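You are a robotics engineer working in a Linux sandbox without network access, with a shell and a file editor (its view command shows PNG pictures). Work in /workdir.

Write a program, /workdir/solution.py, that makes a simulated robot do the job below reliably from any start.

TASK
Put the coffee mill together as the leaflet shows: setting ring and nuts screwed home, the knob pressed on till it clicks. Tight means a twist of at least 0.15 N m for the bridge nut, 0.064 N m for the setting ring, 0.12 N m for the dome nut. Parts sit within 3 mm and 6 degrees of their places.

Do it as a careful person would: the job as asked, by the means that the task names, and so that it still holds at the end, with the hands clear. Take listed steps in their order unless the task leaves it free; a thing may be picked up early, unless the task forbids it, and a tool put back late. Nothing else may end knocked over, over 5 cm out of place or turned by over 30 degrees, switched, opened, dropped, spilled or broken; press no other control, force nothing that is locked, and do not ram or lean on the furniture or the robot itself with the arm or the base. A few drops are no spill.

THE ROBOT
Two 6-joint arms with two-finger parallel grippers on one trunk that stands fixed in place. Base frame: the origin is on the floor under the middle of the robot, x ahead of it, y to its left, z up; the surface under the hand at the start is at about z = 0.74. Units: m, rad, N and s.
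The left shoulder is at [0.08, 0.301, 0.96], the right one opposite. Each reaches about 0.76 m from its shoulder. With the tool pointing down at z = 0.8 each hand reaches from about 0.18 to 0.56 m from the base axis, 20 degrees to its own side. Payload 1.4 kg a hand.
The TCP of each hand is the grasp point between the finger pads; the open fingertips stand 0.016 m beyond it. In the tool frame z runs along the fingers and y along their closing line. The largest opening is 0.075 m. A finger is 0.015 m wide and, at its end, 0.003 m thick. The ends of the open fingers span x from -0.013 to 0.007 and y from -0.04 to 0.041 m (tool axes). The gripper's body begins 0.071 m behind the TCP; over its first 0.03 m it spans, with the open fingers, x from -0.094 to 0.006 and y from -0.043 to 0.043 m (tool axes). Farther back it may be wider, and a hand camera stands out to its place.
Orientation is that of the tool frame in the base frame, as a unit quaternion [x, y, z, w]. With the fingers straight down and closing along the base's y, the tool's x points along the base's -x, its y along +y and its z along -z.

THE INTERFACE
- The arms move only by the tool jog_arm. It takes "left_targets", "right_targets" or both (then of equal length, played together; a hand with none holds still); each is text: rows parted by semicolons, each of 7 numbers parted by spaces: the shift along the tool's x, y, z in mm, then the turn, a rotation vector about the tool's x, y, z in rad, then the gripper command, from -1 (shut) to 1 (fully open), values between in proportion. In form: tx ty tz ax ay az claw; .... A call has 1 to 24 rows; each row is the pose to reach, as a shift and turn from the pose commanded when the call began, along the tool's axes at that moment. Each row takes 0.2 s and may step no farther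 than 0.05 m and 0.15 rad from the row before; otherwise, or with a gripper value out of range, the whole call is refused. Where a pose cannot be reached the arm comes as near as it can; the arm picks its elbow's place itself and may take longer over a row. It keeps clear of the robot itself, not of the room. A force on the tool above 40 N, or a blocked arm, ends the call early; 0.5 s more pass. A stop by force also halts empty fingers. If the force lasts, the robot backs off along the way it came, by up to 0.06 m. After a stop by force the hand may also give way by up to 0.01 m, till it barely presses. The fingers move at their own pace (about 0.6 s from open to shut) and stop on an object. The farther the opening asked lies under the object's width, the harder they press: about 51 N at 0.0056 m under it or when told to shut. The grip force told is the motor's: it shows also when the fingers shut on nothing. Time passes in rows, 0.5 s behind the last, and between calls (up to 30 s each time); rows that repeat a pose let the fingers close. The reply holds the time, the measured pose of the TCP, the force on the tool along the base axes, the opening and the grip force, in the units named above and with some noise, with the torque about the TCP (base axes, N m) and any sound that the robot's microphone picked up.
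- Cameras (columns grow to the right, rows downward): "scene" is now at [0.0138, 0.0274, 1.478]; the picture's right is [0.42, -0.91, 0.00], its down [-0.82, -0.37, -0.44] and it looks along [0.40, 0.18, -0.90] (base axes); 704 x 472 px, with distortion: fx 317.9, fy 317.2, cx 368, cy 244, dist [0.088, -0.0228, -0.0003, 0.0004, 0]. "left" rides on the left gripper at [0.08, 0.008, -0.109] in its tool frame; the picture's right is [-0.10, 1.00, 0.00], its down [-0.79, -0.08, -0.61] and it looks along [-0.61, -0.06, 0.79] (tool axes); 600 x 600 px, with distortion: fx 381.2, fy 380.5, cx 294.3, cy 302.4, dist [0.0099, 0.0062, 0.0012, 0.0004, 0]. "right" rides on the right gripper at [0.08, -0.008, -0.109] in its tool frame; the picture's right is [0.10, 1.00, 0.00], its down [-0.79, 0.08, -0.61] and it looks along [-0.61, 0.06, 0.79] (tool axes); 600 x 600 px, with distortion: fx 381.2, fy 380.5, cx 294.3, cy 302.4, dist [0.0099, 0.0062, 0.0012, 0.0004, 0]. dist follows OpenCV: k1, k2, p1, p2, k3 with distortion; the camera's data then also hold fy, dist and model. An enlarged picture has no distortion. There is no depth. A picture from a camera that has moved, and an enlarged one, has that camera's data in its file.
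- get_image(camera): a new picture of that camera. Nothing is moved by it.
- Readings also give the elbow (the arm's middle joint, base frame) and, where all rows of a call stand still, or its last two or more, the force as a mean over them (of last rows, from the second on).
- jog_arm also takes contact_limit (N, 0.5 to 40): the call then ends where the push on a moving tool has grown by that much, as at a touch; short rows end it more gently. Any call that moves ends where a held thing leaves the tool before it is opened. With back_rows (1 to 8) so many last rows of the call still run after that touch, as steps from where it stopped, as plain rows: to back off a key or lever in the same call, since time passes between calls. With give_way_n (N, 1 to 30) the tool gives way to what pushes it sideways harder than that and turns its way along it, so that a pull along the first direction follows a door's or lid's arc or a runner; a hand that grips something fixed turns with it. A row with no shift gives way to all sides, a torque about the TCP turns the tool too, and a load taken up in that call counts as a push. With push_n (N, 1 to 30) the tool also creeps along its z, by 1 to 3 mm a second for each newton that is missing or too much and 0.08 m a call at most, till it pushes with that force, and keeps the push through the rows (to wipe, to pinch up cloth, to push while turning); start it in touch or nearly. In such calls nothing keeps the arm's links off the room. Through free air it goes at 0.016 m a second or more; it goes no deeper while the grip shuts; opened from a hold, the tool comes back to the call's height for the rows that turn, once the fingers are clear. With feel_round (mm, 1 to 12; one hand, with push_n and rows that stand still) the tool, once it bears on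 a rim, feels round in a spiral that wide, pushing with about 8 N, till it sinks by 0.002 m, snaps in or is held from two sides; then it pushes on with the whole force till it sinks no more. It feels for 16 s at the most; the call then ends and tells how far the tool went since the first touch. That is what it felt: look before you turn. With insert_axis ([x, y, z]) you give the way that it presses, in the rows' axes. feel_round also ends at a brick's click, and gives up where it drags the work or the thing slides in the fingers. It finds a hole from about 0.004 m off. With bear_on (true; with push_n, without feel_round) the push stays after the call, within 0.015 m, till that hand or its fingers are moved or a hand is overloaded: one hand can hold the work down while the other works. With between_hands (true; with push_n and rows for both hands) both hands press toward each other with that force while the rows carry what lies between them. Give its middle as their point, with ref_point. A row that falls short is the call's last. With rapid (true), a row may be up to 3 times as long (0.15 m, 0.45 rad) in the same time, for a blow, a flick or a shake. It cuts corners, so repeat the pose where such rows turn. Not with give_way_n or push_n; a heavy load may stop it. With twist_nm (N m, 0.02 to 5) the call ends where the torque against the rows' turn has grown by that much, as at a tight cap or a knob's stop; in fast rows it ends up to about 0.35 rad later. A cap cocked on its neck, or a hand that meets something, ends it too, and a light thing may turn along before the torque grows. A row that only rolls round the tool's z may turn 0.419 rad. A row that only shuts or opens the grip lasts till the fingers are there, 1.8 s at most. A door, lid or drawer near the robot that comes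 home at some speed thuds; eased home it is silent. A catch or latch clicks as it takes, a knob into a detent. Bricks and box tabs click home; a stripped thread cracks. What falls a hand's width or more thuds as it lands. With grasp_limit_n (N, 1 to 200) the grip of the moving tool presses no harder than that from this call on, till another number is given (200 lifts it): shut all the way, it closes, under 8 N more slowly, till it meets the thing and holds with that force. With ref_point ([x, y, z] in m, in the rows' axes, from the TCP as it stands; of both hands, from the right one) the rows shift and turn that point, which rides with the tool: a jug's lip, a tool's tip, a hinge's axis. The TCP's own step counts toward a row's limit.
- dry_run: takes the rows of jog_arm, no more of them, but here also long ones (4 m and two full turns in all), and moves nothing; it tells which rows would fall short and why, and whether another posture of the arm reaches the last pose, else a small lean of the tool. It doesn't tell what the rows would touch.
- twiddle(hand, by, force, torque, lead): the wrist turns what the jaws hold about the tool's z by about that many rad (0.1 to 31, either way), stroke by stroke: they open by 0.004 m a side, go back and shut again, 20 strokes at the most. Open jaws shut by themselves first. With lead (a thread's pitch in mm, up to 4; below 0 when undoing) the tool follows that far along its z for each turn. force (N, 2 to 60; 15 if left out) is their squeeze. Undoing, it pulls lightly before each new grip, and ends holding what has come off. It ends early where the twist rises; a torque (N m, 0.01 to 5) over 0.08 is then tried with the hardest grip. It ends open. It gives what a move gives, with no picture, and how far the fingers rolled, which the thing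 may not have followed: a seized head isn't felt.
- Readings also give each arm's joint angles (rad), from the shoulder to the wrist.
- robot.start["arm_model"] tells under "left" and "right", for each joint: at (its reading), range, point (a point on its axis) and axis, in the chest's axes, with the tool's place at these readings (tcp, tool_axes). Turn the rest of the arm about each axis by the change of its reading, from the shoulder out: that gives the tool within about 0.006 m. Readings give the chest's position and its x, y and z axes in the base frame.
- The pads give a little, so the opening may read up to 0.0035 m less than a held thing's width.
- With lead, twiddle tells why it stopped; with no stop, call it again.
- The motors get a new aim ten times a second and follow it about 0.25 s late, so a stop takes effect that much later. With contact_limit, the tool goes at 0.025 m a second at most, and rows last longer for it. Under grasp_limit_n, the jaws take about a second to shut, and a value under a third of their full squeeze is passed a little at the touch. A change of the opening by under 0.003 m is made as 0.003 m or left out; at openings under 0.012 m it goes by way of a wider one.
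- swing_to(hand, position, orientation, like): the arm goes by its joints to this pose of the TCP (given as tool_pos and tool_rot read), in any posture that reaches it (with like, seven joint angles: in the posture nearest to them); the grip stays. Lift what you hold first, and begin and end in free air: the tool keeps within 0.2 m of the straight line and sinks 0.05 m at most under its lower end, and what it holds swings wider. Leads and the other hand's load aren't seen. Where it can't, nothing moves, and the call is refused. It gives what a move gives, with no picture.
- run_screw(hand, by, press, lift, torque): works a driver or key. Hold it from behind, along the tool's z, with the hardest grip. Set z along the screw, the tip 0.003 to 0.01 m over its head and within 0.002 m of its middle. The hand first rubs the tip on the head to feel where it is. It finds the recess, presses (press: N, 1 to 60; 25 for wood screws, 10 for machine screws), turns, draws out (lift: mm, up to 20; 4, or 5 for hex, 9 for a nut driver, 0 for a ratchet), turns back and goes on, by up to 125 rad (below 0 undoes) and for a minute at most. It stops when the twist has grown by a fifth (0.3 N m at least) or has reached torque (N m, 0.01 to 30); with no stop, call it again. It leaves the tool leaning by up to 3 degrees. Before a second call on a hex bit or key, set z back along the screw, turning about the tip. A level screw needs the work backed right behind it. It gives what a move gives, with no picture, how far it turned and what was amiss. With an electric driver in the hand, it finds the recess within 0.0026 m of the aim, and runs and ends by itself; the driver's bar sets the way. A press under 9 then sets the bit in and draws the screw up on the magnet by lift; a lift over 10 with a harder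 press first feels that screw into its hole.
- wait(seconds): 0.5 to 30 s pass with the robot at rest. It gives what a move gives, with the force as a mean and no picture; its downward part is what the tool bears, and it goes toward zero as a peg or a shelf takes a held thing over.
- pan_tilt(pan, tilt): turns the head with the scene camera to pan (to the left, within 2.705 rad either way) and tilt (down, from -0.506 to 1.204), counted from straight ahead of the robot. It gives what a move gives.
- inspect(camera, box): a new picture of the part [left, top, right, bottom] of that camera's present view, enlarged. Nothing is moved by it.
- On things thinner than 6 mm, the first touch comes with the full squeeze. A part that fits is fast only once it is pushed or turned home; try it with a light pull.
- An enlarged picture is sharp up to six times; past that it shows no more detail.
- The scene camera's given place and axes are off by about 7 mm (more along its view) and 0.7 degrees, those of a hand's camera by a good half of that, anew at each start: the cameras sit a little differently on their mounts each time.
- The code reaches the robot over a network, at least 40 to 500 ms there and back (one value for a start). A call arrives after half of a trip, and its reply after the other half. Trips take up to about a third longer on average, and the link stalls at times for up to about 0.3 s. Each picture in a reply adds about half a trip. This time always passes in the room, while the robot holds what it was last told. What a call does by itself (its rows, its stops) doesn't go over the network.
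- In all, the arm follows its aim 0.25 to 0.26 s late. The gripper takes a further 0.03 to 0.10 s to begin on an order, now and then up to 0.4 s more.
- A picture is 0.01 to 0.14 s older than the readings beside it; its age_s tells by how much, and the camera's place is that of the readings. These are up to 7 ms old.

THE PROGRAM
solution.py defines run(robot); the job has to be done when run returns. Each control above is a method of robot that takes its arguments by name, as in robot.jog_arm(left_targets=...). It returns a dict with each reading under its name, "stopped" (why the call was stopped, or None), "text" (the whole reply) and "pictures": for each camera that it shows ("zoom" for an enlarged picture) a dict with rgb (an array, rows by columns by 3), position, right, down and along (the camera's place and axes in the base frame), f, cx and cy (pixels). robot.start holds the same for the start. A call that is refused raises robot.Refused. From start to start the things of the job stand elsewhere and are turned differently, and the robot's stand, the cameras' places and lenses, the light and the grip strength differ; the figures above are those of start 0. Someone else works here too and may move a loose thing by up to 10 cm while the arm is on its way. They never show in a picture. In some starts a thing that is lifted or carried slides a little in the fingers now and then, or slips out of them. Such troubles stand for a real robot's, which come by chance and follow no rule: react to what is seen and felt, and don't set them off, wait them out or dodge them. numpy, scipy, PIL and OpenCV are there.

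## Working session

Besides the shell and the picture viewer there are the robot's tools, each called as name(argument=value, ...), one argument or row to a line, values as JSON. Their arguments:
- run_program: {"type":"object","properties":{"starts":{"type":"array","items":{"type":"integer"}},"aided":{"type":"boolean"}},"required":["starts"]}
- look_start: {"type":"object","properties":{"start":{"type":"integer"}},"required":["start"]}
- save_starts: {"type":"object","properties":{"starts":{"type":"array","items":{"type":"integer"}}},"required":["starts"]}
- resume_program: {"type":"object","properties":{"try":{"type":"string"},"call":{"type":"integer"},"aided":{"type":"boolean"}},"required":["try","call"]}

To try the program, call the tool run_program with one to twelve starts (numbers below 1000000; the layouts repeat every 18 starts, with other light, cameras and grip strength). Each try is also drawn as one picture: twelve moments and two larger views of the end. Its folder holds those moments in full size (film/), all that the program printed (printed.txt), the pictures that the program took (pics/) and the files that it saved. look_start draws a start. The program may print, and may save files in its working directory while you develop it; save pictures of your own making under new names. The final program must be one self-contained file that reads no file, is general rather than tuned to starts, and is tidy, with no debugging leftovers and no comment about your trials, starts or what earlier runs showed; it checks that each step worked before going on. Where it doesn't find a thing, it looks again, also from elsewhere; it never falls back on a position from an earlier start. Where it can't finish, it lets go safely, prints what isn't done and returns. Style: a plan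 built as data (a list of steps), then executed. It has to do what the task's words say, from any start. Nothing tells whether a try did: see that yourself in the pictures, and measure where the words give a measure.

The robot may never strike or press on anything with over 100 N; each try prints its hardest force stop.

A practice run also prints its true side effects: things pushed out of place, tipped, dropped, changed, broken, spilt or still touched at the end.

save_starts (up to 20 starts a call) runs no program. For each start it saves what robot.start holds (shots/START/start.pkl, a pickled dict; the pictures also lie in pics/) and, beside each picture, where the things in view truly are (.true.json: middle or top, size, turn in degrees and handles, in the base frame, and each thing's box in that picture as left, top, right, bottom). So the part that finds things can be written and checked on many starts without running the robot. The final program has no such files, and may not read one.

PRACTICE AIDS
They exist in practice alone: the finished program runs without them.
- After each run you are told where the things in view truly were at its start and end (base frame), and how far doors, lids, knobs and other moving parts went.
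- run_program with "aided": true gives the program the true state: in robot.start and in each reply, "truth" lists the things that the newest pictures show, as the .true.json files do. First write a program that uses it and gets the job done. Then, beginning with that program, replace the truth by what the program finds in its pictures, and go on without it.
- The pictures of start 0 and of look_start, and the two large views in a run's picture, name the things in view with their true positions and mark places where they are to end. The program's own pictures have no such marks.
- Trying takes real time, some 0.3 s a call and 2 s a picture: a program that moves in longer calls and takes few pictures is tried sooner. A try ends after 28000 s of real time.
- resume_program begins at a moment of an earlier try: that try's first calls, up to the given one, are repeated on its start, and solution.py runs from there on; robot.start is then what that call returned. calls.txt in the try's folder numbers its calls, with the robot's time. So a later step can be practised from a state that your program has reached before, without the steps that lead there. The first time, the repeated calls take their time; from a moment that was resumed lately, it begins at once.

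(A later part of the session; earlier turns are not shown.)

run_program(
  starts=[54,55,56,57,58,59],
  aided=true,
)

```text
start 54: the program ran to its end; ended at 57 s after 63 calls; force stops 0; side effects: mill hopper is still touched; picture: runs/010_start54/film.png
truly, at the start (base frame, m): mill case middle [0.363, 0.273, 0.804], turned 85.0 degrees; grounds drawer middle [0.424, 0.607, 0.772], turned 177.0 degrees; ring burr middle [0.523, 0.431, 0.756], turned 78.0 degrees; burr spindle middle [0.409, 0.471, 0.802], turned 88.0 degrees; mill funnel middle [0.291, 0.626, 0.768], turned -31.0 degrees; bearing bridge middle [0.3, 0.466, 0.763], turned -96.0 degrees; spindle bush middle [0.545, 0.053, 0.748], turned 114.0 degrees; thrust washer middle [0.444, -0.07, 0.76], turned -95.0 degrees; lock washer middle [0.363, 0.015, 0.76], turned -95.0 degrees; mill crank middle [0.354, -0.103, 0.772], turned -95.0 degrees; bridge nut middle [0.231, 0.529, 0.755], turned 63.0 degrees; bridge nut middle [0.237, 0.395, 0.755], turned 159.0 degrees; setting ring middle [0.499, -0.041, 0.754], turned -84.0 degrees; dome nut middle [0.192, -0.048, 0.748], turned -31.0 degrees; crank knob middle [0.311, -0.018, 0.762], turned 139.0 degrees; burr parts board middle [0.372, 0.521, 0.749], turned -96.0 degrees
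truly, at the end (base frame, m): mill case middle [0.363, 0.273, 0.804], turned 85.0 degrees; grounds drawer middle [0.461, 0.55, 0.772], turned 178.0 degrees; ring burr middle [0.523, 0.431, 0.756], turned 78.0 degrees; burr spindle middle [0.409, 0.471, 0.802], turned 88.0 degrees; mill funnel middle [0.292, 0.626, 0.768], turned -28.0 degrees; bearing bridge middle [0.3, 0.466, 0.763], turned -96.0 degrees; spindle bush middle [0.545, 0.053, 0.748], turned 114.0 degrees; thrust washer middle [0.444, -0.07, 0.76], turned -95.0 degrees; lock washer middle [0.363, 0.015, 0.76], turned -95.0 degrees; mill crank middle [0.354, -0.103, 0.772], turned -95.0 degrees; bridge nut middle [0.231, 0.529, 0.755], turned 63.0 degrees; bridge nut middle [0.237, 0.395, 0.755], turned 159.0 degrees; setting ring middle [0.499, -0.041, 0.754], turned -84.0 degrees; dome nut middle [0.192, -0.048, 0.748], turned -31.0 degrees; crank knob middle [0.311, -0.018, 0.762], turned 139.0 degrees; burr parts board middle [0.372, 0.522, 0.749], turned -96.0 degrees
63  control)(**arguments)
  File "solution.py", line 1247, in f
    try: r=getattr(s.r,name)(**k)
           ~~~~~~~~~~~~~~~~~^^^^^
           ~~~~~~~~~~~~^^
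Refused: -1613.58265 is not a number from -1500 to 1500

The above exception was the direct cause of the following exception:

Traceback (most recent call last):
  File "solution.py", line 1317, in run
    try: f(Spy(robot))
         ~^^^^^^^^^^^^
  File "solution.py", line 1357, in run
    rig.settle(arm,best)
    ~~~~~~~~~~^^^^^^^^^^
  File "solution.py", line 1300, in settle
    n=Dev.n; g=mm(gap(arm.T@point,goal)); r=_settle(self,arm,goal,point,*a,**k); log('   settle',r,Dev.n-n,g.round(1),'->',mm(gap(arm.T@point,goal)).round(1)); return r
                                            ~~~~~~~^^^^^^^^^^^^^^^^^^^^^^^^^^^^
  File "solution.py", line 1056, in settle
    self.nudge(arm, change)
    ~~~~~~~~~~^^^^^^^^^^^^^
  File "solution.py", line 1039, in nudge
    return self.command(arm, [arm.q + lead])
           ~~~~~~~~~~~~^^^^^^^^^^^^^^^^^^^^^
  File "solution.py", line 1009, in command
    reply = self.call('jog_arm', **{arm.hand + '_targets': text}, **options)
  File "solution.py", line 979, in call
    raise Trouble(f'{control} was refused: {refusal}') from refusal
<run_path>.Trouble: jog_arm was refused: -1613.58265 is not a number from -1500 to 1500

63 cpu 2 t 56.3

start 55: the program ran to its end; ended at 70 s after 64 calls; force stops 0; side effects: none; picture: runs/010_start55/film.png
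truly, at the start (base frame, m): mill case middle [0.369, 0.241, 0.804], turned -130.0 degrees; grounds drawer middle [0.409, 0.624, 0.772], turned -45.0 degrees; ring burr middle [0.526, 0.393, 0.755], turned 30.0 degrees; burr spindle middle [0.39, 0.445, 0.802], turned -79.0 degrees; bearing bridge middle [0.293, 0.437, 0.763], turned -89.0 degrees; spindle bush middle [0.532, 0.053, 0.748], turned 38.0 degrees; thrust washer middle [0.44, -0.021, 0.76], turned -89.0 degrees; lock washer middle [0.351, 0.056, 0.76], turned -89.0 degrees; mill crank middle [0.353, -0.062, 0.772], turned -89.0 degrees; bridge nut middle [0.441, 0.377, 0.755], turned 120.0 degrees; bridge nut middle [0.188, 0.456, 0.745], turned -69.0 degrees; setting ring middle [0.538, -0.094, 0.744], turned 95.0 degrees; dome nut middle [0.385, 0.068, 0.758], turned -173.0 degrees; crank knob middle [0.281, -0.069, 0.763], turned -107.0 degrees; burr parts board middle [0.358, 0.5, 0.749], turned -89.0 degrees; crank parts board middle [0.348, -0.036, 0.752], turned -89.0 degrees
truly, at the end (base frame, m): mill case middle [0.369, 0.241, 0.804], turned -130.0 degrees; grounds drawer middle [0.409, 0.624, 0.772], turned -45.0 degrees; ring burr middle [0.526, 0.393, 0.755], turned 30.0 degrees; burr spindle middle [0.39, 0.445, 0.802], turned -79.0 degrees; mill funnel middle [0.219, 0.617, 0.768], turned -80.0 degrees; bearing bridge middle [0.293, 0.437, 0.763], turned -89.0 degrees; spindle bush middle [0.532, 0.053, 0.748], turned 38.0 degrees; thrust washer middle [0.44, -0.021, 0.76], turned -89.0 degrees; lock washer middle [0.351, 0.056, 0.76], turned -89.0 degrees; mill crank middle [0.353, -0.062, 0.772], turned -89.0 degrees; bridge nut middle [0.441, 0.377, 0.755], turned 120.0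 degrees; setting ring middle [0.538, -0.094, 0.744], turned 95.0 degrees; dome nut middle [0.385, 0.068, 0.758], turned -173.0 degrees; crank knob middle [0.281, -0.069, 0.763], turned -107.0 degrees; burr parts board middle [0.358, 0.5, 0.749], turned -89.0 degrees; mill leaflet middle [0.705, 0.13, 0.873], turned -82.0 degrees
64 ol)(**arguments)
  File "solution.py", line 1247, in f
    try: r=getattr(s.r,name)(**k)
           ~~~~~~~~~~~~~~~~~^^^^^
           ~~~~~~~~~~~~^^
Refused: row 1 steps farther than a row can; nothing moved

The above exception was the direct cause of the following exception:

Traceback (most recent call last):
  File "solution.py", line 1317, in run
    try: f(Spy(robot))
         ~^^^^^^^^^^^^
  File "solution.py", line 1357, in run
    rig.settle(arm,best)
    ~~~~~~~~~~^^^^^^^^^^
  File "solution.py", line 1300, in settle
    n=Dev.n; g=mm(gap(arm.T@point,goal)); r=_settle(self,arm,goal,point,*a,**k); log('   settle',r,Dev.n-n,g.round(1),'->',mm(gap(arm.T@point,goal)).round(1)); return r
                                            ~~~~~~~^^^^^^^^^^^^^^^^^^^^^^^^^^^^
  File "solution.py", line 1056, in settle
    self.nudge(arm, change)
    ~~~~~~~~~~^^^^^^^^^^^^^
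  File "solution.py", line 1039, in nudge
    return self.command(arm, [arm.q + lead])
           ~~~~~~~~~~~~^^^^^^^^^^^^^^^^^^^^^
  File "solution.py", line 1009, in command
    reply = self.call('jog_arm', **{arm.hand + '_targets': text}, **options)
  File "solution.py", line 979, in call
    raise Trouble(f'{control} was refused: {refusal}') from refusal
<run_path>.Trouble: jog_arm was refused: row 1 steps farther than a row can; nothing moved

64 cpu 3 t 69.8

start 56: the program ran to its end; ended at 53 s after 63 calls; force stops 0; side effects: none; picture: runs/010_start56/film.png
truly, at the start (base frame, m): mill case middle [0.319, 0.157, 0.804], turned 70.0 degrees; grounds drawer middle [0.496, 0.599, 0.771], turned 2.0 degrees; ring burr middle [0.577, 0.438, 0.755], turned 179.0 degrees; burr spindle middle [0.482, 0.501, 0.802], turned -20.0 degrees; mill funnel middle [0.523, 0.291, 0.763], turned 126.0 degrees; bearing bridge middle [0.349, 0.381, 0.763], turned -86.0 degrees; spindle bush middle [0.525, -0.003, 0.757], turned -163.0 degrees; thrust washer middle [0.505, -0.086, 0.76], turned -89.0 degrees; lock washer middle [0.416, -0.01, 0.76], turned -89.0 degrees; mill crank middle [0.418, -0.127, 0.772], turned -89.0 degrees; bridge nut middle [0.284, 0.29, 0.75], turned 114.0 degrees; bridge nut middle [0.257, 0.375, 0.75], turned -173.0 degrees; setting ring middle [0.467, -0.144, 0.754], turned 96.0 degrees; dome nut middle [0.422, 0.047, 0.748], turned -130.0 degrees; crank knob middle [0.344, -0.167, 0.763], turned 32.0 degrees; burr parts board middle [0.411, 0.448, 0.749], turned -86.0 degrees
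truly, at the end (base frame, m): mill case middle [0.319, 0.157, 0.804], turned 70.0 degrees; grounds drawer middle [0.496, 0.599, 0.771], turned 2.0 degrees; ring burr middle [0.577, 0.438, 0.755], turned 179.0 degrees; burr spindle middle [0.482, 0.501, 0.802], turned -20.0 degrees; mill funnel middle [0.523, 0.291, 0.763], turned 126.0 degrees; bearing bridge middle [0.349, 0.381, 0.763], turned -86.0 degrees; spindle bush middle [0.525, -0.003, 0.757], turned -163.0 degrees; thrust washer middle [0.505, -0.086, 0.76], turned -89.0 degrees; lock washer middle [0.416, -0.01, 0.76], turned -89.0 degrees; mill crank middle [0.418, -0.127, 0.772], turned -89.0 degrees; bridge nut middle [0.284, 0.29, 0.75], turned 114.0 degrees; bridge nut middle [0.257, 0.375, 0.75], turned -173.0 degrees; setting ring middle [0.467, -0.144, 0.754], turned 96.0 degrees; dome nut middle [0.422, 0.047, 0.748], turned -130.0 degrees; crank knob middle [0.344, -0.167, 0.763], turned 32.0 degrees; burr parts board middle [0.411, 0.448, 0.749], turned -86.0 degrees
63 ol)(**arguments)
  File "solution.py", line 1247, in f
    try: r=getattr(s.r,name)(**k)
           ~~~~~~~~~~~~~~~~~^^^^^
           ~~~~~~~~~~~~^^
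Refused: row 1 steps farther than a row can; nothing moved

The above exception was the direct cause of the following exception:

Traceback (most recent call last):
  File "solution.py", line 1317, in run
    try: f(Spy(robot))
         ~^^^^^^^^^^^^
  File "solution.py", line 1357, in run
    rig.settle(arm,best)
    ~~~~~~~~~~^^^^^^^^^^
  File "solution.py", line 1300, in settle
    n=Dev.n; g=mm(gap(arm.T@point,goal)); r=_settle(self,arm,goal,point,*a,**k); log('   settle',r,Dev.n-n,g.round(1),'->',mm(gap(arm.T@point,goal)).round(1)); return r
                                            ~~~~~~~^^^^^^^^^^^^^^^^^^^^^^^^^^^^
  File "solution.py", line 1056, in settle
    self.nudge(arm, change)
    ~~~~~~~~~~^^^^^^^^^^^^^
  File "solution.py", line 1039, in nudge
    return self.command(arm, [arm.q + lead])
           ~~~~~~~~~~~~^^^^^^^^^^^^^^^^^^^^^
  File "solution.py", line 1009, in command
    reply = self.call('jog_arm', **{arm.hand + '_targets': text}, **options)
  File "solution.py", line 979, in call
    raise Trouble(f'{control} was refused: {refusal}') from refusal
<run_path>.Trouble: jog_arm was refused: row 1 steps farther than a row can; nothing moved

63 cpu 2 t 53.1

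start 57: the program ran to its end; ended at 60 s after 65 calls; force stops 0; side effects: none; picture: runs/010_start57/film.png
truly, at the start (base frame, m): mill case middle [0.362, 0.096, 0.804], turned -84.0 degrees; grounds drawer middle [0.429, 0.395, 0.772], turned -94.0 degrees; ring burr middle [0.446, 0.298, 0.759], turned -78.0 degrees; burr spindle middle [0.377, 0.269, 0.802], turned -108.0 degrees; mill funnel middle [0.278, 0.413, 0.768], turned -94.0 degrees; bearing bridge middle [0.286, 0.274, 0.763], turned -94.0 degrees; spindle bush middle [0.494, -0.133, 0.757], turned 25.0 degrees; thrust washer middle [0.447, -0.186, 0.76], turned -90.0 degrees; lock washer middle [0.359, -0.108, 0.76], turned -90.0 degrees; mill crank middle [0.359, -0.225, 0.772], turned -90.0 degrees; bridge nut middle [0.212, 0.175, 0.745], turned -21.0 degrees; setting ring middle [0.553, -0.252, 0.744], turned 69.0 degrees; dome nut middle [0.222, -0.197, 0.758], turned 149.0 degrees; crank knob middle [0.267, -0.24, 0.767], turned -90.0 degrees; crank parts board middle [0.355, -0.2, 0.752], turned -90.0 degrees; burr parts board middle [0.356, 0.332, 0.749], turned -94.0 degrees
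truly, at the end (base frame, m): mill case middle [0.362, 0.096, 0.804], turned -84.0 degrees; grounds drawer middle [0.429, 0.395, 0.772], turned -94.0 degrees; ring burr middle [0.446, 0.298, 0.759], turned -78.0 degrees; burr spindle middle [0.377, 0.269, 0.802], turned -108.0 degrees; mill funnel middle [0.278, 0.413, 0.768], turned -94.0 degrees; bearing bridge middle [0.286, 0.274, 0.763], turned -94.0 degrees; spindle bush middle [0.494, -0.133, 0.757], turned 25.0 degrees; thrust washer middle [0.447, -0.186, 0.76], turned -90.0 degrees; lock washer middle [0.359, -0.108, 0.76], turned -90.0 degrees; mill crank middle [0.359, -0.225, 0.772], turned -90.0 degrees; bridge nut middle [0.212, 0.175, 0.745], turned -21.0 degrees; setting ring middle [0.553, -0.252, 0.744], turned 69.0 degrees; dome nut middle [0.222, -0.197, 0.758], turned 149.0 degrees; crank knob middle [0.267, -0.24, 0.767], turned -90.0 degrees; burr parts board middle [0.356, 0.332, 0.749], turned -94.0 degrees; mill leaflet middle [0.707, 0.006, 0.873], turned -87.0 degrees
65 ol)(**arguments)
  File "solution.py", line 1247, in f
    try: r=getattr(s.r,name)(**k)
           ~~~~~~~~~~~~~~~~~^^^^^
           ~~~~~~~~~~~~^^
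Refused: row 1 steps farther than a row can; nothing moved

The above exception was the direct cause of the following exception:

Traceback (most recent call last):
  File "solution.py", line 1317, in run
    try: f(Spy(robot))
         ~^^^^^^^^^^^^
  File "solution.py", line 1357, in run
    rig.settle(arm,best)
    ~~~~~~~~~~^^^^^^^^^^
  File "solution.py", line 1300, in settle
    n=Dev.n; g=mm(gap(arm.T@point,goal)); r=_settle(self,arm,goal,point,*a,**k); log('   settle',r,Dev.n-n,g.round(1),'->',mm(gap(arm.T@point,goal)).round(1)); return r
                                            ~~~~~~~^^^^^^^^^^^^^^^^^^^^^^^^^^^^
  File "solution.py", line 1056, in settle
    self.nudge(arm, change)
    ~~~~~~~~~~^^^^^^^^^^^^^
  File "solution.py", line 1039, in nudge
    return self.command(arm, [arm.q + lead])
           ~~~~~~~~~~~~^^^^^^^^^^^^^^^^^^^^^
  File "solution.py", line 1009, in command
    reply = self.call('jog_arm', **{arm.hand + '_targets': text}, **options)
  File "solution.py", line 979, in call
    raise Trouble(f'{control} was refused: {refusal}') from refusal
<run_path>.Trouble: jog_arm was refused: row 1 steps farther than a row can; nothing moved

65 cpu 3 t 59.6

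start 58: the program ran to its end; ended at 80 s after 63 calls; force stops 0; side effects: none; picture: runs/010_start58/film.png
truly, at the start (base frame, m): mill case middle [0.274, 0.14, 0.804], turned -73.0 degrees; grounds drawer middle [0.47, 0.541, 0.77], turned 107.0 degrees; ring burr middle [0.485, 0.324, 0.759], turned -121.0 degrees; burr spindle middle [0.447, 0.261, 0.802], turned 154.0 degrees; mill funnel middle [0.242, 0.499, 0.768], turned -36.0 degrees; bearing bridge middle [0.297, 0.33, 0.763], turned -94.0 degrees; spindle bush middle [0.526, -0.059, 0.75], turned 88.0 degrees; thrust washer middle [0.447, -0.136, 0.76], turned -90.0 degrees; lock washer middle [0.359, -0.058, 0.76], turned -90.0 degrees; mill crank middle [0.359, -0.176, 0.772], turned -90.0 degrees; bridge nut middle [0.376, 0.365, 0.755], turned -48.0 degrees; bridge nut middle [0.197, 0.289, 0.745], turned 82.0 degrees; setting ring middle [0.308, -0.193, 0.754], turned -119.0 degrees; dome nut middle [0.241, -0.217, 0.758], turned 26.0 degrees; crank knob middle [0.574, -0.139, 0.752], turned 167.0 degrees; crank parts board middle [0.355, -0.15, 0.752], turned -90.0 degrees
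truly, at the end (base frame, m): mill case middle [0.274, 0.14, 0.804], turned -73.0 degrees; grounds drawer middle [0.47, 0.541, 0.77], turned 107.0 degrees; ring burr middle [0.485, 0.324, 0.759], turned -121.0 degrees; burr spindle middle [0.447, 0.261, 0.802], turned 154.0 degrees; mill funnel middle [0.242, 0.499, 0.768], turned -36.0 degrees; bearing bridge middle [0.297, 0.33, 0.763], turned -94.0 degrees; spindle bush middle [0.526, -0.059, 0.75], turned 88.0 degrees; thrust washer middle [0.447, -0.136, 0.76], turned -90.0 degrees; lock washer middle [0.359, -0.058, 0.76], turned -90.0 degrees; mill crank middle [0.359, -0.176, 0.772], turned -90.0 degrees; bridge nut middle [0.376, 0.365, 0.755], turned -48.0 degrees; bridge nut middle [0.197, 0.289, 0.745], turned 82.0 degrees; setting ring middle [0.308, -0.193, 0.754], turned -119.0 degrees; dome nut middle [0.241, -0.217, 0.758], turned 26.0 degrees; crank knob middle [0.574, -0.139, 0.752], turned 167.0 degrees; burr parts board middle [0.367, 0.388, 0.749], turned -94.0 degrees
63 ol)(**arguments)
  File "solution.py", line 1247, in f
    try: r=getattr(s.r,name)(**k)
           ~~~~~~~~~~~~~~~~~^^^^^
           ~~~~~~~~~~~~^^
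Refused: row 1 steps farther than a row can; nothing moved

The above exception was the direct cause of the following exception:

Traceback (most recent call last):
  File "solution.py", line 1317, in run
    try: f(Spy(robot))
         ~^^^^^^^^^^^^
  File "solution.py", line 1357, in run
    rig.settle(arm,best)
    ~~~~~~~~~~^^^^^^^^^^
  File "solution.py", line 1300, in settle
    n=Dev.n; g=mm(gap(arm.T@point,goal)); r=_settle(self,arm,goal,point,*a,**k); log('   settle',r,Dev.n-n,g.round(1),'->',mm(gap(arm.T@point,goal)).round(1)); return r
                                            ~~~~~~~^^^^^^^^^^^^^^^^^^^^^^^^^^^^
  File "solution.py", line 1056, in settle
    self.nudge(arm, change)
    ~~~~~~~~~~^^^^^^^^^^^^^
  File "solution.py", line 1039, in nudge
    return self.command(arm, [arm.q + lead])
           ~~~~~~~~~~~~^^^^^^^^^^^^^^^^^^^^^
  File "solution.py", line 1009, in command
    reply = self.call('jog_arm', **{arm.hand + '_targets': text}, **options)
  File "solution.py", line 979, in call
    raise Trouble(f'{control} was refused: {refusal}') from refusal
<run_path>.Trouble: jog_arm was refused: row 1 steps farther than a row can; nothing moved

63 cpu 2 t 79.8

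start 59: the program ran to its end; ended at 88 s after 65 calls; force stops 0; side effects: none; picture: runs/010_start59/film.png
truly, at the start (base frame, m): mill case middle [0.411, 0.076, 0.804], turned 166.0 degrees; grounds drawer middle [0.498, 0.481, 0.772], turned 1.0 degrees; ring burr middle [0.54, 0.295, 0.759], turned 37.0 degrees; burr spindle middle [0.483, 0.193, 0.792], turned 44.0 degrees; mill funnel middle [0.347, 0.512, 0.763], turned -173.0 degrees; bearing bridge middle [0.339, 0.288, 0.763], turned -90.0 degrees; spindle bush middle [0.586, -0.121, 0.748], turned 103.0 degrees; thrust washer middle [0.497, -0.186, 0.76], turned -90.0 degrees; lock washer middle [0.409, -0.108, 0.76], turned -90.0 degrees; mill crank middle [0.409, -0.225, 0.772], turned -90.0 degrees; bridge nut middle [0.24, 0.326, 0.745], turned 169.0 degrees; bridge nut middle [0.279, 0.34, 0.755], turned 88.0 degrees; dome nut middle [0.243, -0.276, 0.748], turned -119.0 degrees; crank knob middle [0.603, -0.19, 0.753], turned -45.0 degrees; crank parts board middle [0.405, -0.2, 0.752], turned -90.0 degrees; burr parts board middle [0.405, 0.35, 0.749], turned -90.0 degrees
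truly, at the end (base frame, m): mill case middle [0.411, 0.076, 0.804], turned 166.0 degrees; grounds drawer middle [0.498, 0.481, 0.772], turned 1.0 degrees; ring burr middle [0.54, 0.295, 0.759], turned 37.0 degrees; burr spindle middle [0.483, 0.193, 0.792], turned 44.0 degrees; mill funnel middle [0.347, 0.512, 0.763], turned -173.0 degrees; bearing bridge middle [0.339, 0.288, 0.763], turned -90.0 degrees; spindle bush middle [0.586, -0.121, 0.748], turned 103.0 degrees; thrust washer middle [0.497, -0.186, 0.76], turned -90.0 degrees; lock washer middle [0.409, -0.108, 0.76], turned -90.0 degrees; mill crank middle [0.409, -0.225, 0.772], turned -90.0 degrees; bridge nut middle [0.24, 0.326, 0.745], turned 169.0 degrees; bridge nut middle [0.279, 0.34, 0.755], turned 88.0 degrees; setting ring middle [0.497, -0.27, 0.754], turned -90.0 degrees; dome nut middle [0.243, -0.276, 0.748], turned -119.0 degrees; crank knob middle [0.603, -0.19, 0.753], turned -45.0 degrees; burr parts board middle [0.405, 0.35, 0.749], turned -90.0 degrees
65 ol)(**arguments)
  File "solution.py", line 1247, in f
    try: r=getattr(s.r,name)(**k)
           ~~~~~~~~~~~~~~~~~^^^^^
           ~~~~~~~~~~~~^^
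Refused: row 1 steps farther than a row can; nothing moved

The above exception was the direct cause of the following exception:

Traceback (most recent call last):
  File "solution.py", line 1317, in run
    try: f(Spy(robot))
         ~^^^^^^^^^^^^
  File "solution.py", line 1357, in run
    rig.settle(arm,best)
    ~~~~~~~~~~^^^^^^^^^^
  File "solution.py", line 1300, in settle
    n=Dev.n; g=mm(gap(arm.T@point,goal)); r=_settle(self,arm,goal,point,*a,**k); log('   settle',r,Dev.n-n,g.round(1),'->',mm(gap(arm.T@point,goal)).round(1)); return r
                                            ~~~~~~~^^^^^^^^^^^^^^^^^^^^^^^^^^^^
  File "solution.py", line 1056, in settle
    self.nudge(arm, change)
    ~~~~~~~~~~^^^^^^^^^^^^^
  File "solution.py", line 1039, in nudge
    return self.command(arm, [arm.q + lead])
           ~~~~~~~~~~~~^^^^^^^^^^^^^^^^^^^^^
  File "solution.py", line 1009, in command
    reply = self.call('jog_arm', **{arm.hand + '_targets': text}, **options)
  File "solution.py", line 979, in call
    raise Trouble(f'{control} was refused: {refusal}') from refusal
<run_path>.Trouble: jog_arm was refused: row 1 steps farther than a row can; nothing moved

65 cpu 2 t 87.2
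```

```bash
cd /workdir && ls && wc -l src/*.py dev/*.py
```

```text
dev
pics
runs
shots
solution.py
src
start0
    5 src/00_head.py
   79 src/10_geometry.py
   99 src/20_mesh.py
  164 src/30_view.py
   80 src/35_kinematics.py
   80 src/40_shapes.py
   48 src/42_hand.py
   89 src/50_belief.py
  119 src/55_match.py
   72 src/60_arm.py
  103 src/62_world.py
  182 src/65_rig.py
   80 src/70_eyes.py
  123 dev/ba.py
   79 dev/base0.py
    4 dev/build.py
    3 dev/common.py
   13 dev/exp1.py
   55 dev/exp2.py
   23 dev/exp3.py
   36 dev/exp4.py
   69 dev/fingerfit.py
   94 dev/hooks.py
   15 dev/lay.py
   11 dev/mont.py
    9 dev/overlay0.py
   42 dev/shapes_par.py
 1776 total
```

```bash
cd /workdir && cat src/60_arm.py src/65_rig.py
```

```text
# ---------------------------------------------------------------- an arm as it really stands

# How far a joint's command must run ahead of it before it moves (rad), how hard it then pulls (N m / rad),
# and how far it moves the tool (m / rad).
STICKING = np.array([3.0, 14.0, 9.0, 6.5, 6.5, 7.0]) * 1e-3
STIFFNESS = np.array([80.0, 80.0, 80.0, 10.0, 10.0, 10.0])
LEVERS = np.array([0.4, 0.4, 0.35, 0.25, 0.17, 0.08])
DRIFT = spread([0.7 * MM] * 3, [0.003] * 3)


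class Arm:
    """The readings of one arm, and its true pose as learnt from pictures.

    The joints are off by a constant, by their give under weight and by their play; what is left over drifts."""

    def __init__(self, hand, start, belief):
        self.hand, self.belief = hand, belief
        self.q = joint_angles(hand, start['arm_model'][hand]['at'])
        self.aim = forward(hand, self.q)
        self.lead = np.zeros(6)
        self.opening = self.asked = WIDEST
        self.load = None
        self.mount = inv(self.aim) @ camera_pose(start['pictures'][hand])
        belief.put(hand + ' foot', shift(*foot(hand)), spread([3 * MM] * 3, [0.01] * 3))
        belief.put(hand + ' joints', np.r_[np.zeros(6), 1, 0.5, 4, 4, np.full(3, 3), np.full(6, -1.2)] * 1e-3,
                   spread([0.015] * 3, [0.035] * 3, 0.003, 0.003, 0.01, 0.01, [0.005] * 3, [0.0015] * 6))
        belief.put(hand + ' tool', pose(), spread([1.5 * MM] * 3, [0.008] * 3))
        belief.put(hand + ' drift', np.zeros(6), DRIFT)
        belief.put(hand + ' camera', self.mount, spread([3.5 * MM] * 3, [0.006] * 3))

    def read(self, T):
        """Take note of a reading of the tool's pose."""
        q = inverse(self.hand, T)
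        moved = norm((q - self.q) * LEVERS)
        if moved > 0.4 * MM:
            keep = np.exp(-moved / 0.12 - 0.03)
            self.belief.blur(self.hand + ' drift', DRIFT * (1 - keep ** 2), keep)
        self.q, self.lead = q, inverse(self.hand, self.aim) - q

    def frame(self, q=None):
        """Where the tool truly is at these readings."""
        hand, belief = self.hand, self.belief
        q = self.q if q is None else q
        weight = weight_torques(hand, q)
        errors = np.c_[np.eye(6), np.diag(weight)[:, 1:5], np.diag(np.tanh(weight / 0.15))[:, 3:],
                       np.diag(np.clip(self.lead / STICKING * 1.3, -1, 1))]
        q = q + errors @ belief.values[hand + ' joints']
        base = belief.follow(belief.fixed(pose()), hand + ' foot')
        frame = base @ (shift(*-foot(hand)) @ forward(hand, q))
        frame.J[:, belief.slots[hand + ' joints']] += jacobian(hand, q) @ errors
        frame = belief.follow(frame, hand + ' tool')
        frame.J[:, belief.slots[hand + ' drift']] += np.eye(6)
        return Frame(nudged(frame.T, belief.values[hand + ' drift']), frame.J)

    @property
    def T(self):
        return self.frame().T

    def camera(self):
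        return self.belief.follow(self.frame(), self.hand + ' camera')

    def solve(self, T):
        """The readings at which the tool truly is at T."""
        q = inverse(self.hand, T)
        for _ in range(3):
            q = inverse(self.hand, nudged(forward(self.hand, q), gap(self.frame(q).T, T)))
        return q

    def solids(self):
        T, (_, points, _) = self.T, skeleton(self.hand, self.q)
        links = [(shape, pose(swing(UP, unit(b - a)), a)) for (_, shape), a, b in zip(LINKS, points[1:], points[2:])]
        return [(fingers_shape(self.opening), T), (PALM, T), (SHELL, T), *links]
# ---------------------------------------------------------------- driving the robot

class Trouble(Exception):
    """A step has not gone as it should."""


class Rig:
    """The robot's controls, with the joints' friction made up for."""

    def __init__(self, robot, world):
        self.robot, self.world = robot, world
        self.reply = robot.start
        self.squeeze = 200

    def call(self, control, **arguments):
        try:
            reply = getattr(self.robot, control)(**arguments)
        except self.robot.Refused as refusal:
            raise Trouble(f'{control} was refused: {refusal}') from refusal
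        self.reply = reply
        self.take_readings()
        return reply

    def take_readings(self):
        for hand, arm in self.world.arms.items():
            told = forward(hand, joint_angles(hand, self.reply[hand + '_joint angles']))
            arm.read(pose(told[:3, :3], self.reply[hand + '_tool_pos']))
            arm.opening = self.reply[hand + '_width']

    def swing(self, arm, q):
        """Go to these joint angles by the robot's own control, after which its aim is known for certain."""
        aim = forward(arm.hand, q)
        self.call('swing_to', hand=arm.hand, position=aim[:3, 3].tolist(),
                  orientation=Rotation.from_matrix(aim[:3, :3]).as_quat().tolist())
        arm.aim = aim
        self.take_readings()

    def command(self, arm, aims, **options):
        """Play these commanded joint angles, a row each. Tells whether all were played."""
        rows = [arm.aim]
        for q in aims:
            step = gap(rows[-1], forward(arm.hand, q))
            count = int(max(norm(step[:3]) / 0.048, norm(step[3:]) / 0.146)) + 1
            rows += [nudged(rows[-1], step * (k + 1) / count) for k in range(count)]
        for first in range(1, len(rows), 24):
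            steps = [inv(arm.aim) @ T for T in rows[first:first + 24]]
            text = ';'.join(' '.join(f'{v:.5f}' for v in (*step[:3, 3] / MM, *rotvec(step[:3, :3]), arm.asked / WIDEST * 2 - 1))
                            for step in steps)
            reply = self.call('jog_arm', **{arm.hand + '_targets': text}, **options)
            whole = not reply['stopped'] and not any('out of reach' in key for key in reply)
            arm.aim = arm.aim @ steps[-1] if whole else forward(arm.hand, arm.q)
            self.take_readings()
            if not whole:
                return False
        return True

    def follow(self, arm, path, pace=1.0, **options):
        """Move the joints through a path of readings, easing in and out."""
        path = np.vstack([arm.q, path])
        lengths = np.maximum(np.linalg.norm(np.diff(path, axis=0) * LEVERS, axis=1) / 0.035,
                             np.abs(np.diff(path, axis=0)).max(1) / 0.14) / pace
        along = np.r_[0, np.cumsum(lengths + 1e-9)]
        count = int(np.ceil(along[-1] + 1.5 * min(along[-1], 1.5)))
        speeds = np.minimum(np.minimum(np.arange(count), np.arange(count)[::-1]) + 1, 3)
        marks = np.cumsum(speeds) / speeds.sum() * along[-1]
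        rows = np.array([np.interp(marks, along, joint) for joint in path.T]).T
        aims, lead, last = [], np.clip(arm.lead, -STICKING, STICKING), arm.q
        for q in rows:
            moves = np.abs(q - last) > 0.0012
            lead = np.where(moves, np.sign(q - last) * STICKING * 0.85, lead)
            last = np.where(moves, q, last)
            aims.append(last + lead)
        return self.command(arm, aims, **options)

    def nudge(self, arm, change):
        """Turn the joints by a little, first taking up their friction."""
        way = np.sign(change) * (np.abs(change) > 0.0005)
        lead = np.where(way, way * np.maximum(way * arm.lead, 0.7 * STICKING) + change, arm.lead)
        return self.command(arm, [arm.q + lead])

    def settle(self, arm, goal, point=pose(), tolerances=(0.35 * MM, 0.35 * MM, 1.0 * MM, 0.012, 0.012, 0.012)):
        """Bring a frame that rides with the tool to the goal. The wrist does the finest part of it."""
        weights = 1 / np.array(tolerances)
        for _ in range(7):
            T = arm.T
            miss = gap(T @ point, goal) * weights
            if np.abs(miss).max() < 1:
                return True
            J = jacobian(arm.hand, arm.q)
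            J[:3] -= skew((T @ point - T)[:3, 3]) @ J[3:]
            J = J * weights[:, None]
            for reluctance in ((60, 1e4, 1e4, 30, 30, 30), (20, 20, 20, 10, 10, 10)):
                change = np.linalg.solve(J.T @ J + spread(reluctance), J.T @ miss)
                if np.abs(miss - J @ change).max() < 0.75:
                    break
            self.nudge(arm, change)
        return False

    def glide(self, arm, *goals, pace=0.6, **options):
        """Move the tool in straight lines."""
        path, T = [], arm.T
        for goal in goals:
            step = gap(T, goal)
            count = int(max(norm(step[:3]) / 0.012, norm(step[3:]) / 0.1)) + 1
            path += [arm.solve(nudged(T, step * (k + 1) / count)) for k in range(count)]
            T = goal
        return self.follow(arm, np.clip(path, *LIMITS.T), pace, **options)

    def press(self, arm, force, rest=None, rows=3):
        """Lean on what the tool touches with this force (N), from where it stands or from the readings rest."""
        rest = arm.q if rest is None else rest
        torques = jacobian(arm.hand, rest)[:3].T @ force
        aim, last = rest + torques / STIFFNESS + STICKING * np.tanh(torques / STIFFNESS / STICKING), arm.q + arm.lead
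        return self.command(arm, np.linspace(last, aim, rows + 1)[1:])

    def relax(self, arm):
        """Stop leaning on anything."""
        self.command(arm, np.linspace(arm.q + arm.lead, arm.q, 3)[1:])

    def grip(self, arm, opening, squeeze=200):
        """Set the fingers' opening, or shut them with that force."""
        arm.asked = min(opening, WIDEST)
        self.command(arm, [arm.q + arm.lead], grasp_limit_n=squeeze)

    def travel(self, arm, q, opening=None):
        """Go to these readings by a free way: straight if that is clear, else over the top."""
        world, hand = self.world, arm.hand
        obstacles = world.obstacles(arm)
        error = inv(forward(hand, arm.q)) @ arm.T, inv(forward(hand, q)) @ arm.frame(q).T
        wide = max(arm.opening, opening or 0)

        def room(q, share):
            T = forward(hand, q) @ nudged(error[0], gap(*error) * share)
            gaps = world.clearance(hand, T, wide, obstacles)
            return min(*gaps, world.load_clearance(arm.load.shape, T @ arm.load.local, obstacles) if arm.load else 1)

        def shortfall(path):
            steps = [np.linspace(a, b, int(np.abs((b - a) * LEVERS).sum() / 0.015) + 2)[1:] for a, b in zip(path, path[1:])]
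            steps = np.vstack(steps)
            ends = np.minimum(*(np.abs((steps - end) * LEVERS).sum(1) * 0.2 + least
                                for end, least in zip((path[0], path[-1]), at_ends)))
            worst = 0.0
            for k in np.argsort(np.abs(np.arange(len(steps)) - len(steps) / 2)):
                worst = max(worst, min(0.025, ends[k]) - room(steps[k], k / len(steps)))
                if worst >= best[0]:
                    break
            return worst

        at_ends = room(arm.q, 0) - 0.002, room(q, 1) - 0.002
        best = (0.02, None)
        for path in self.ways(hand, arm.q, q):
            best = min(best, (shortfall(path), path), key=lambda item: item[0])
            if best[0] <= 0:
                break
        if best[0] > 0.012:
            raise Trouble(f'no free way for the {hand} arm')
        arm.asked = arm.asked if opening is None else min(opening, WIDEST)
        if not self.follow(arm, best[1][1:], 0.8 if arm.load else 1.1):
            raise Trouble(f'the {hand} arm was stopped on its way')

    @staticmethod
    def ways(hand, start, end):
        """Paths between two sets of joint angles, from the most direct to the most cautious."""
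        def raised(q, height, inward):
            T = forward(hand, q)
            out = unit((T[:3, 3] - foot(hand)) * (1, 1, 0))
            T[:3, 3] += UP * max(height - T[2, 3], 0) - out * inward
            lifted = inverse(hand, T)
            return np.clip(lifted, LIMITS[:, 0] + 0.06, LIMITS[:, 1] - 0.06)

        yield [start, end]
        for inward in (0.0, 0.07, 0.15):
            for height in (0.84, 0.89, 0.94, 0.99, 1.04):
                up, over = raised(start, height, inward), raised(end, height, inward)
                yield [start, up, over, end]
                yield [start, raised(start, height, 0), up, np.r_[over[0], up[1:]], over, raised(end, height, 0), end]

    def park(self, arm):
        """Fold an arm away to its own side, out of the head's view."""
        q = np.array([-SIDES[arm.hand] * 1.5, -0.1, 1.85, 1.3, 0.0, 0.0])
        if np.abs(q - arm.q).max() > 0.1:
            self.travel(arm, q)
```

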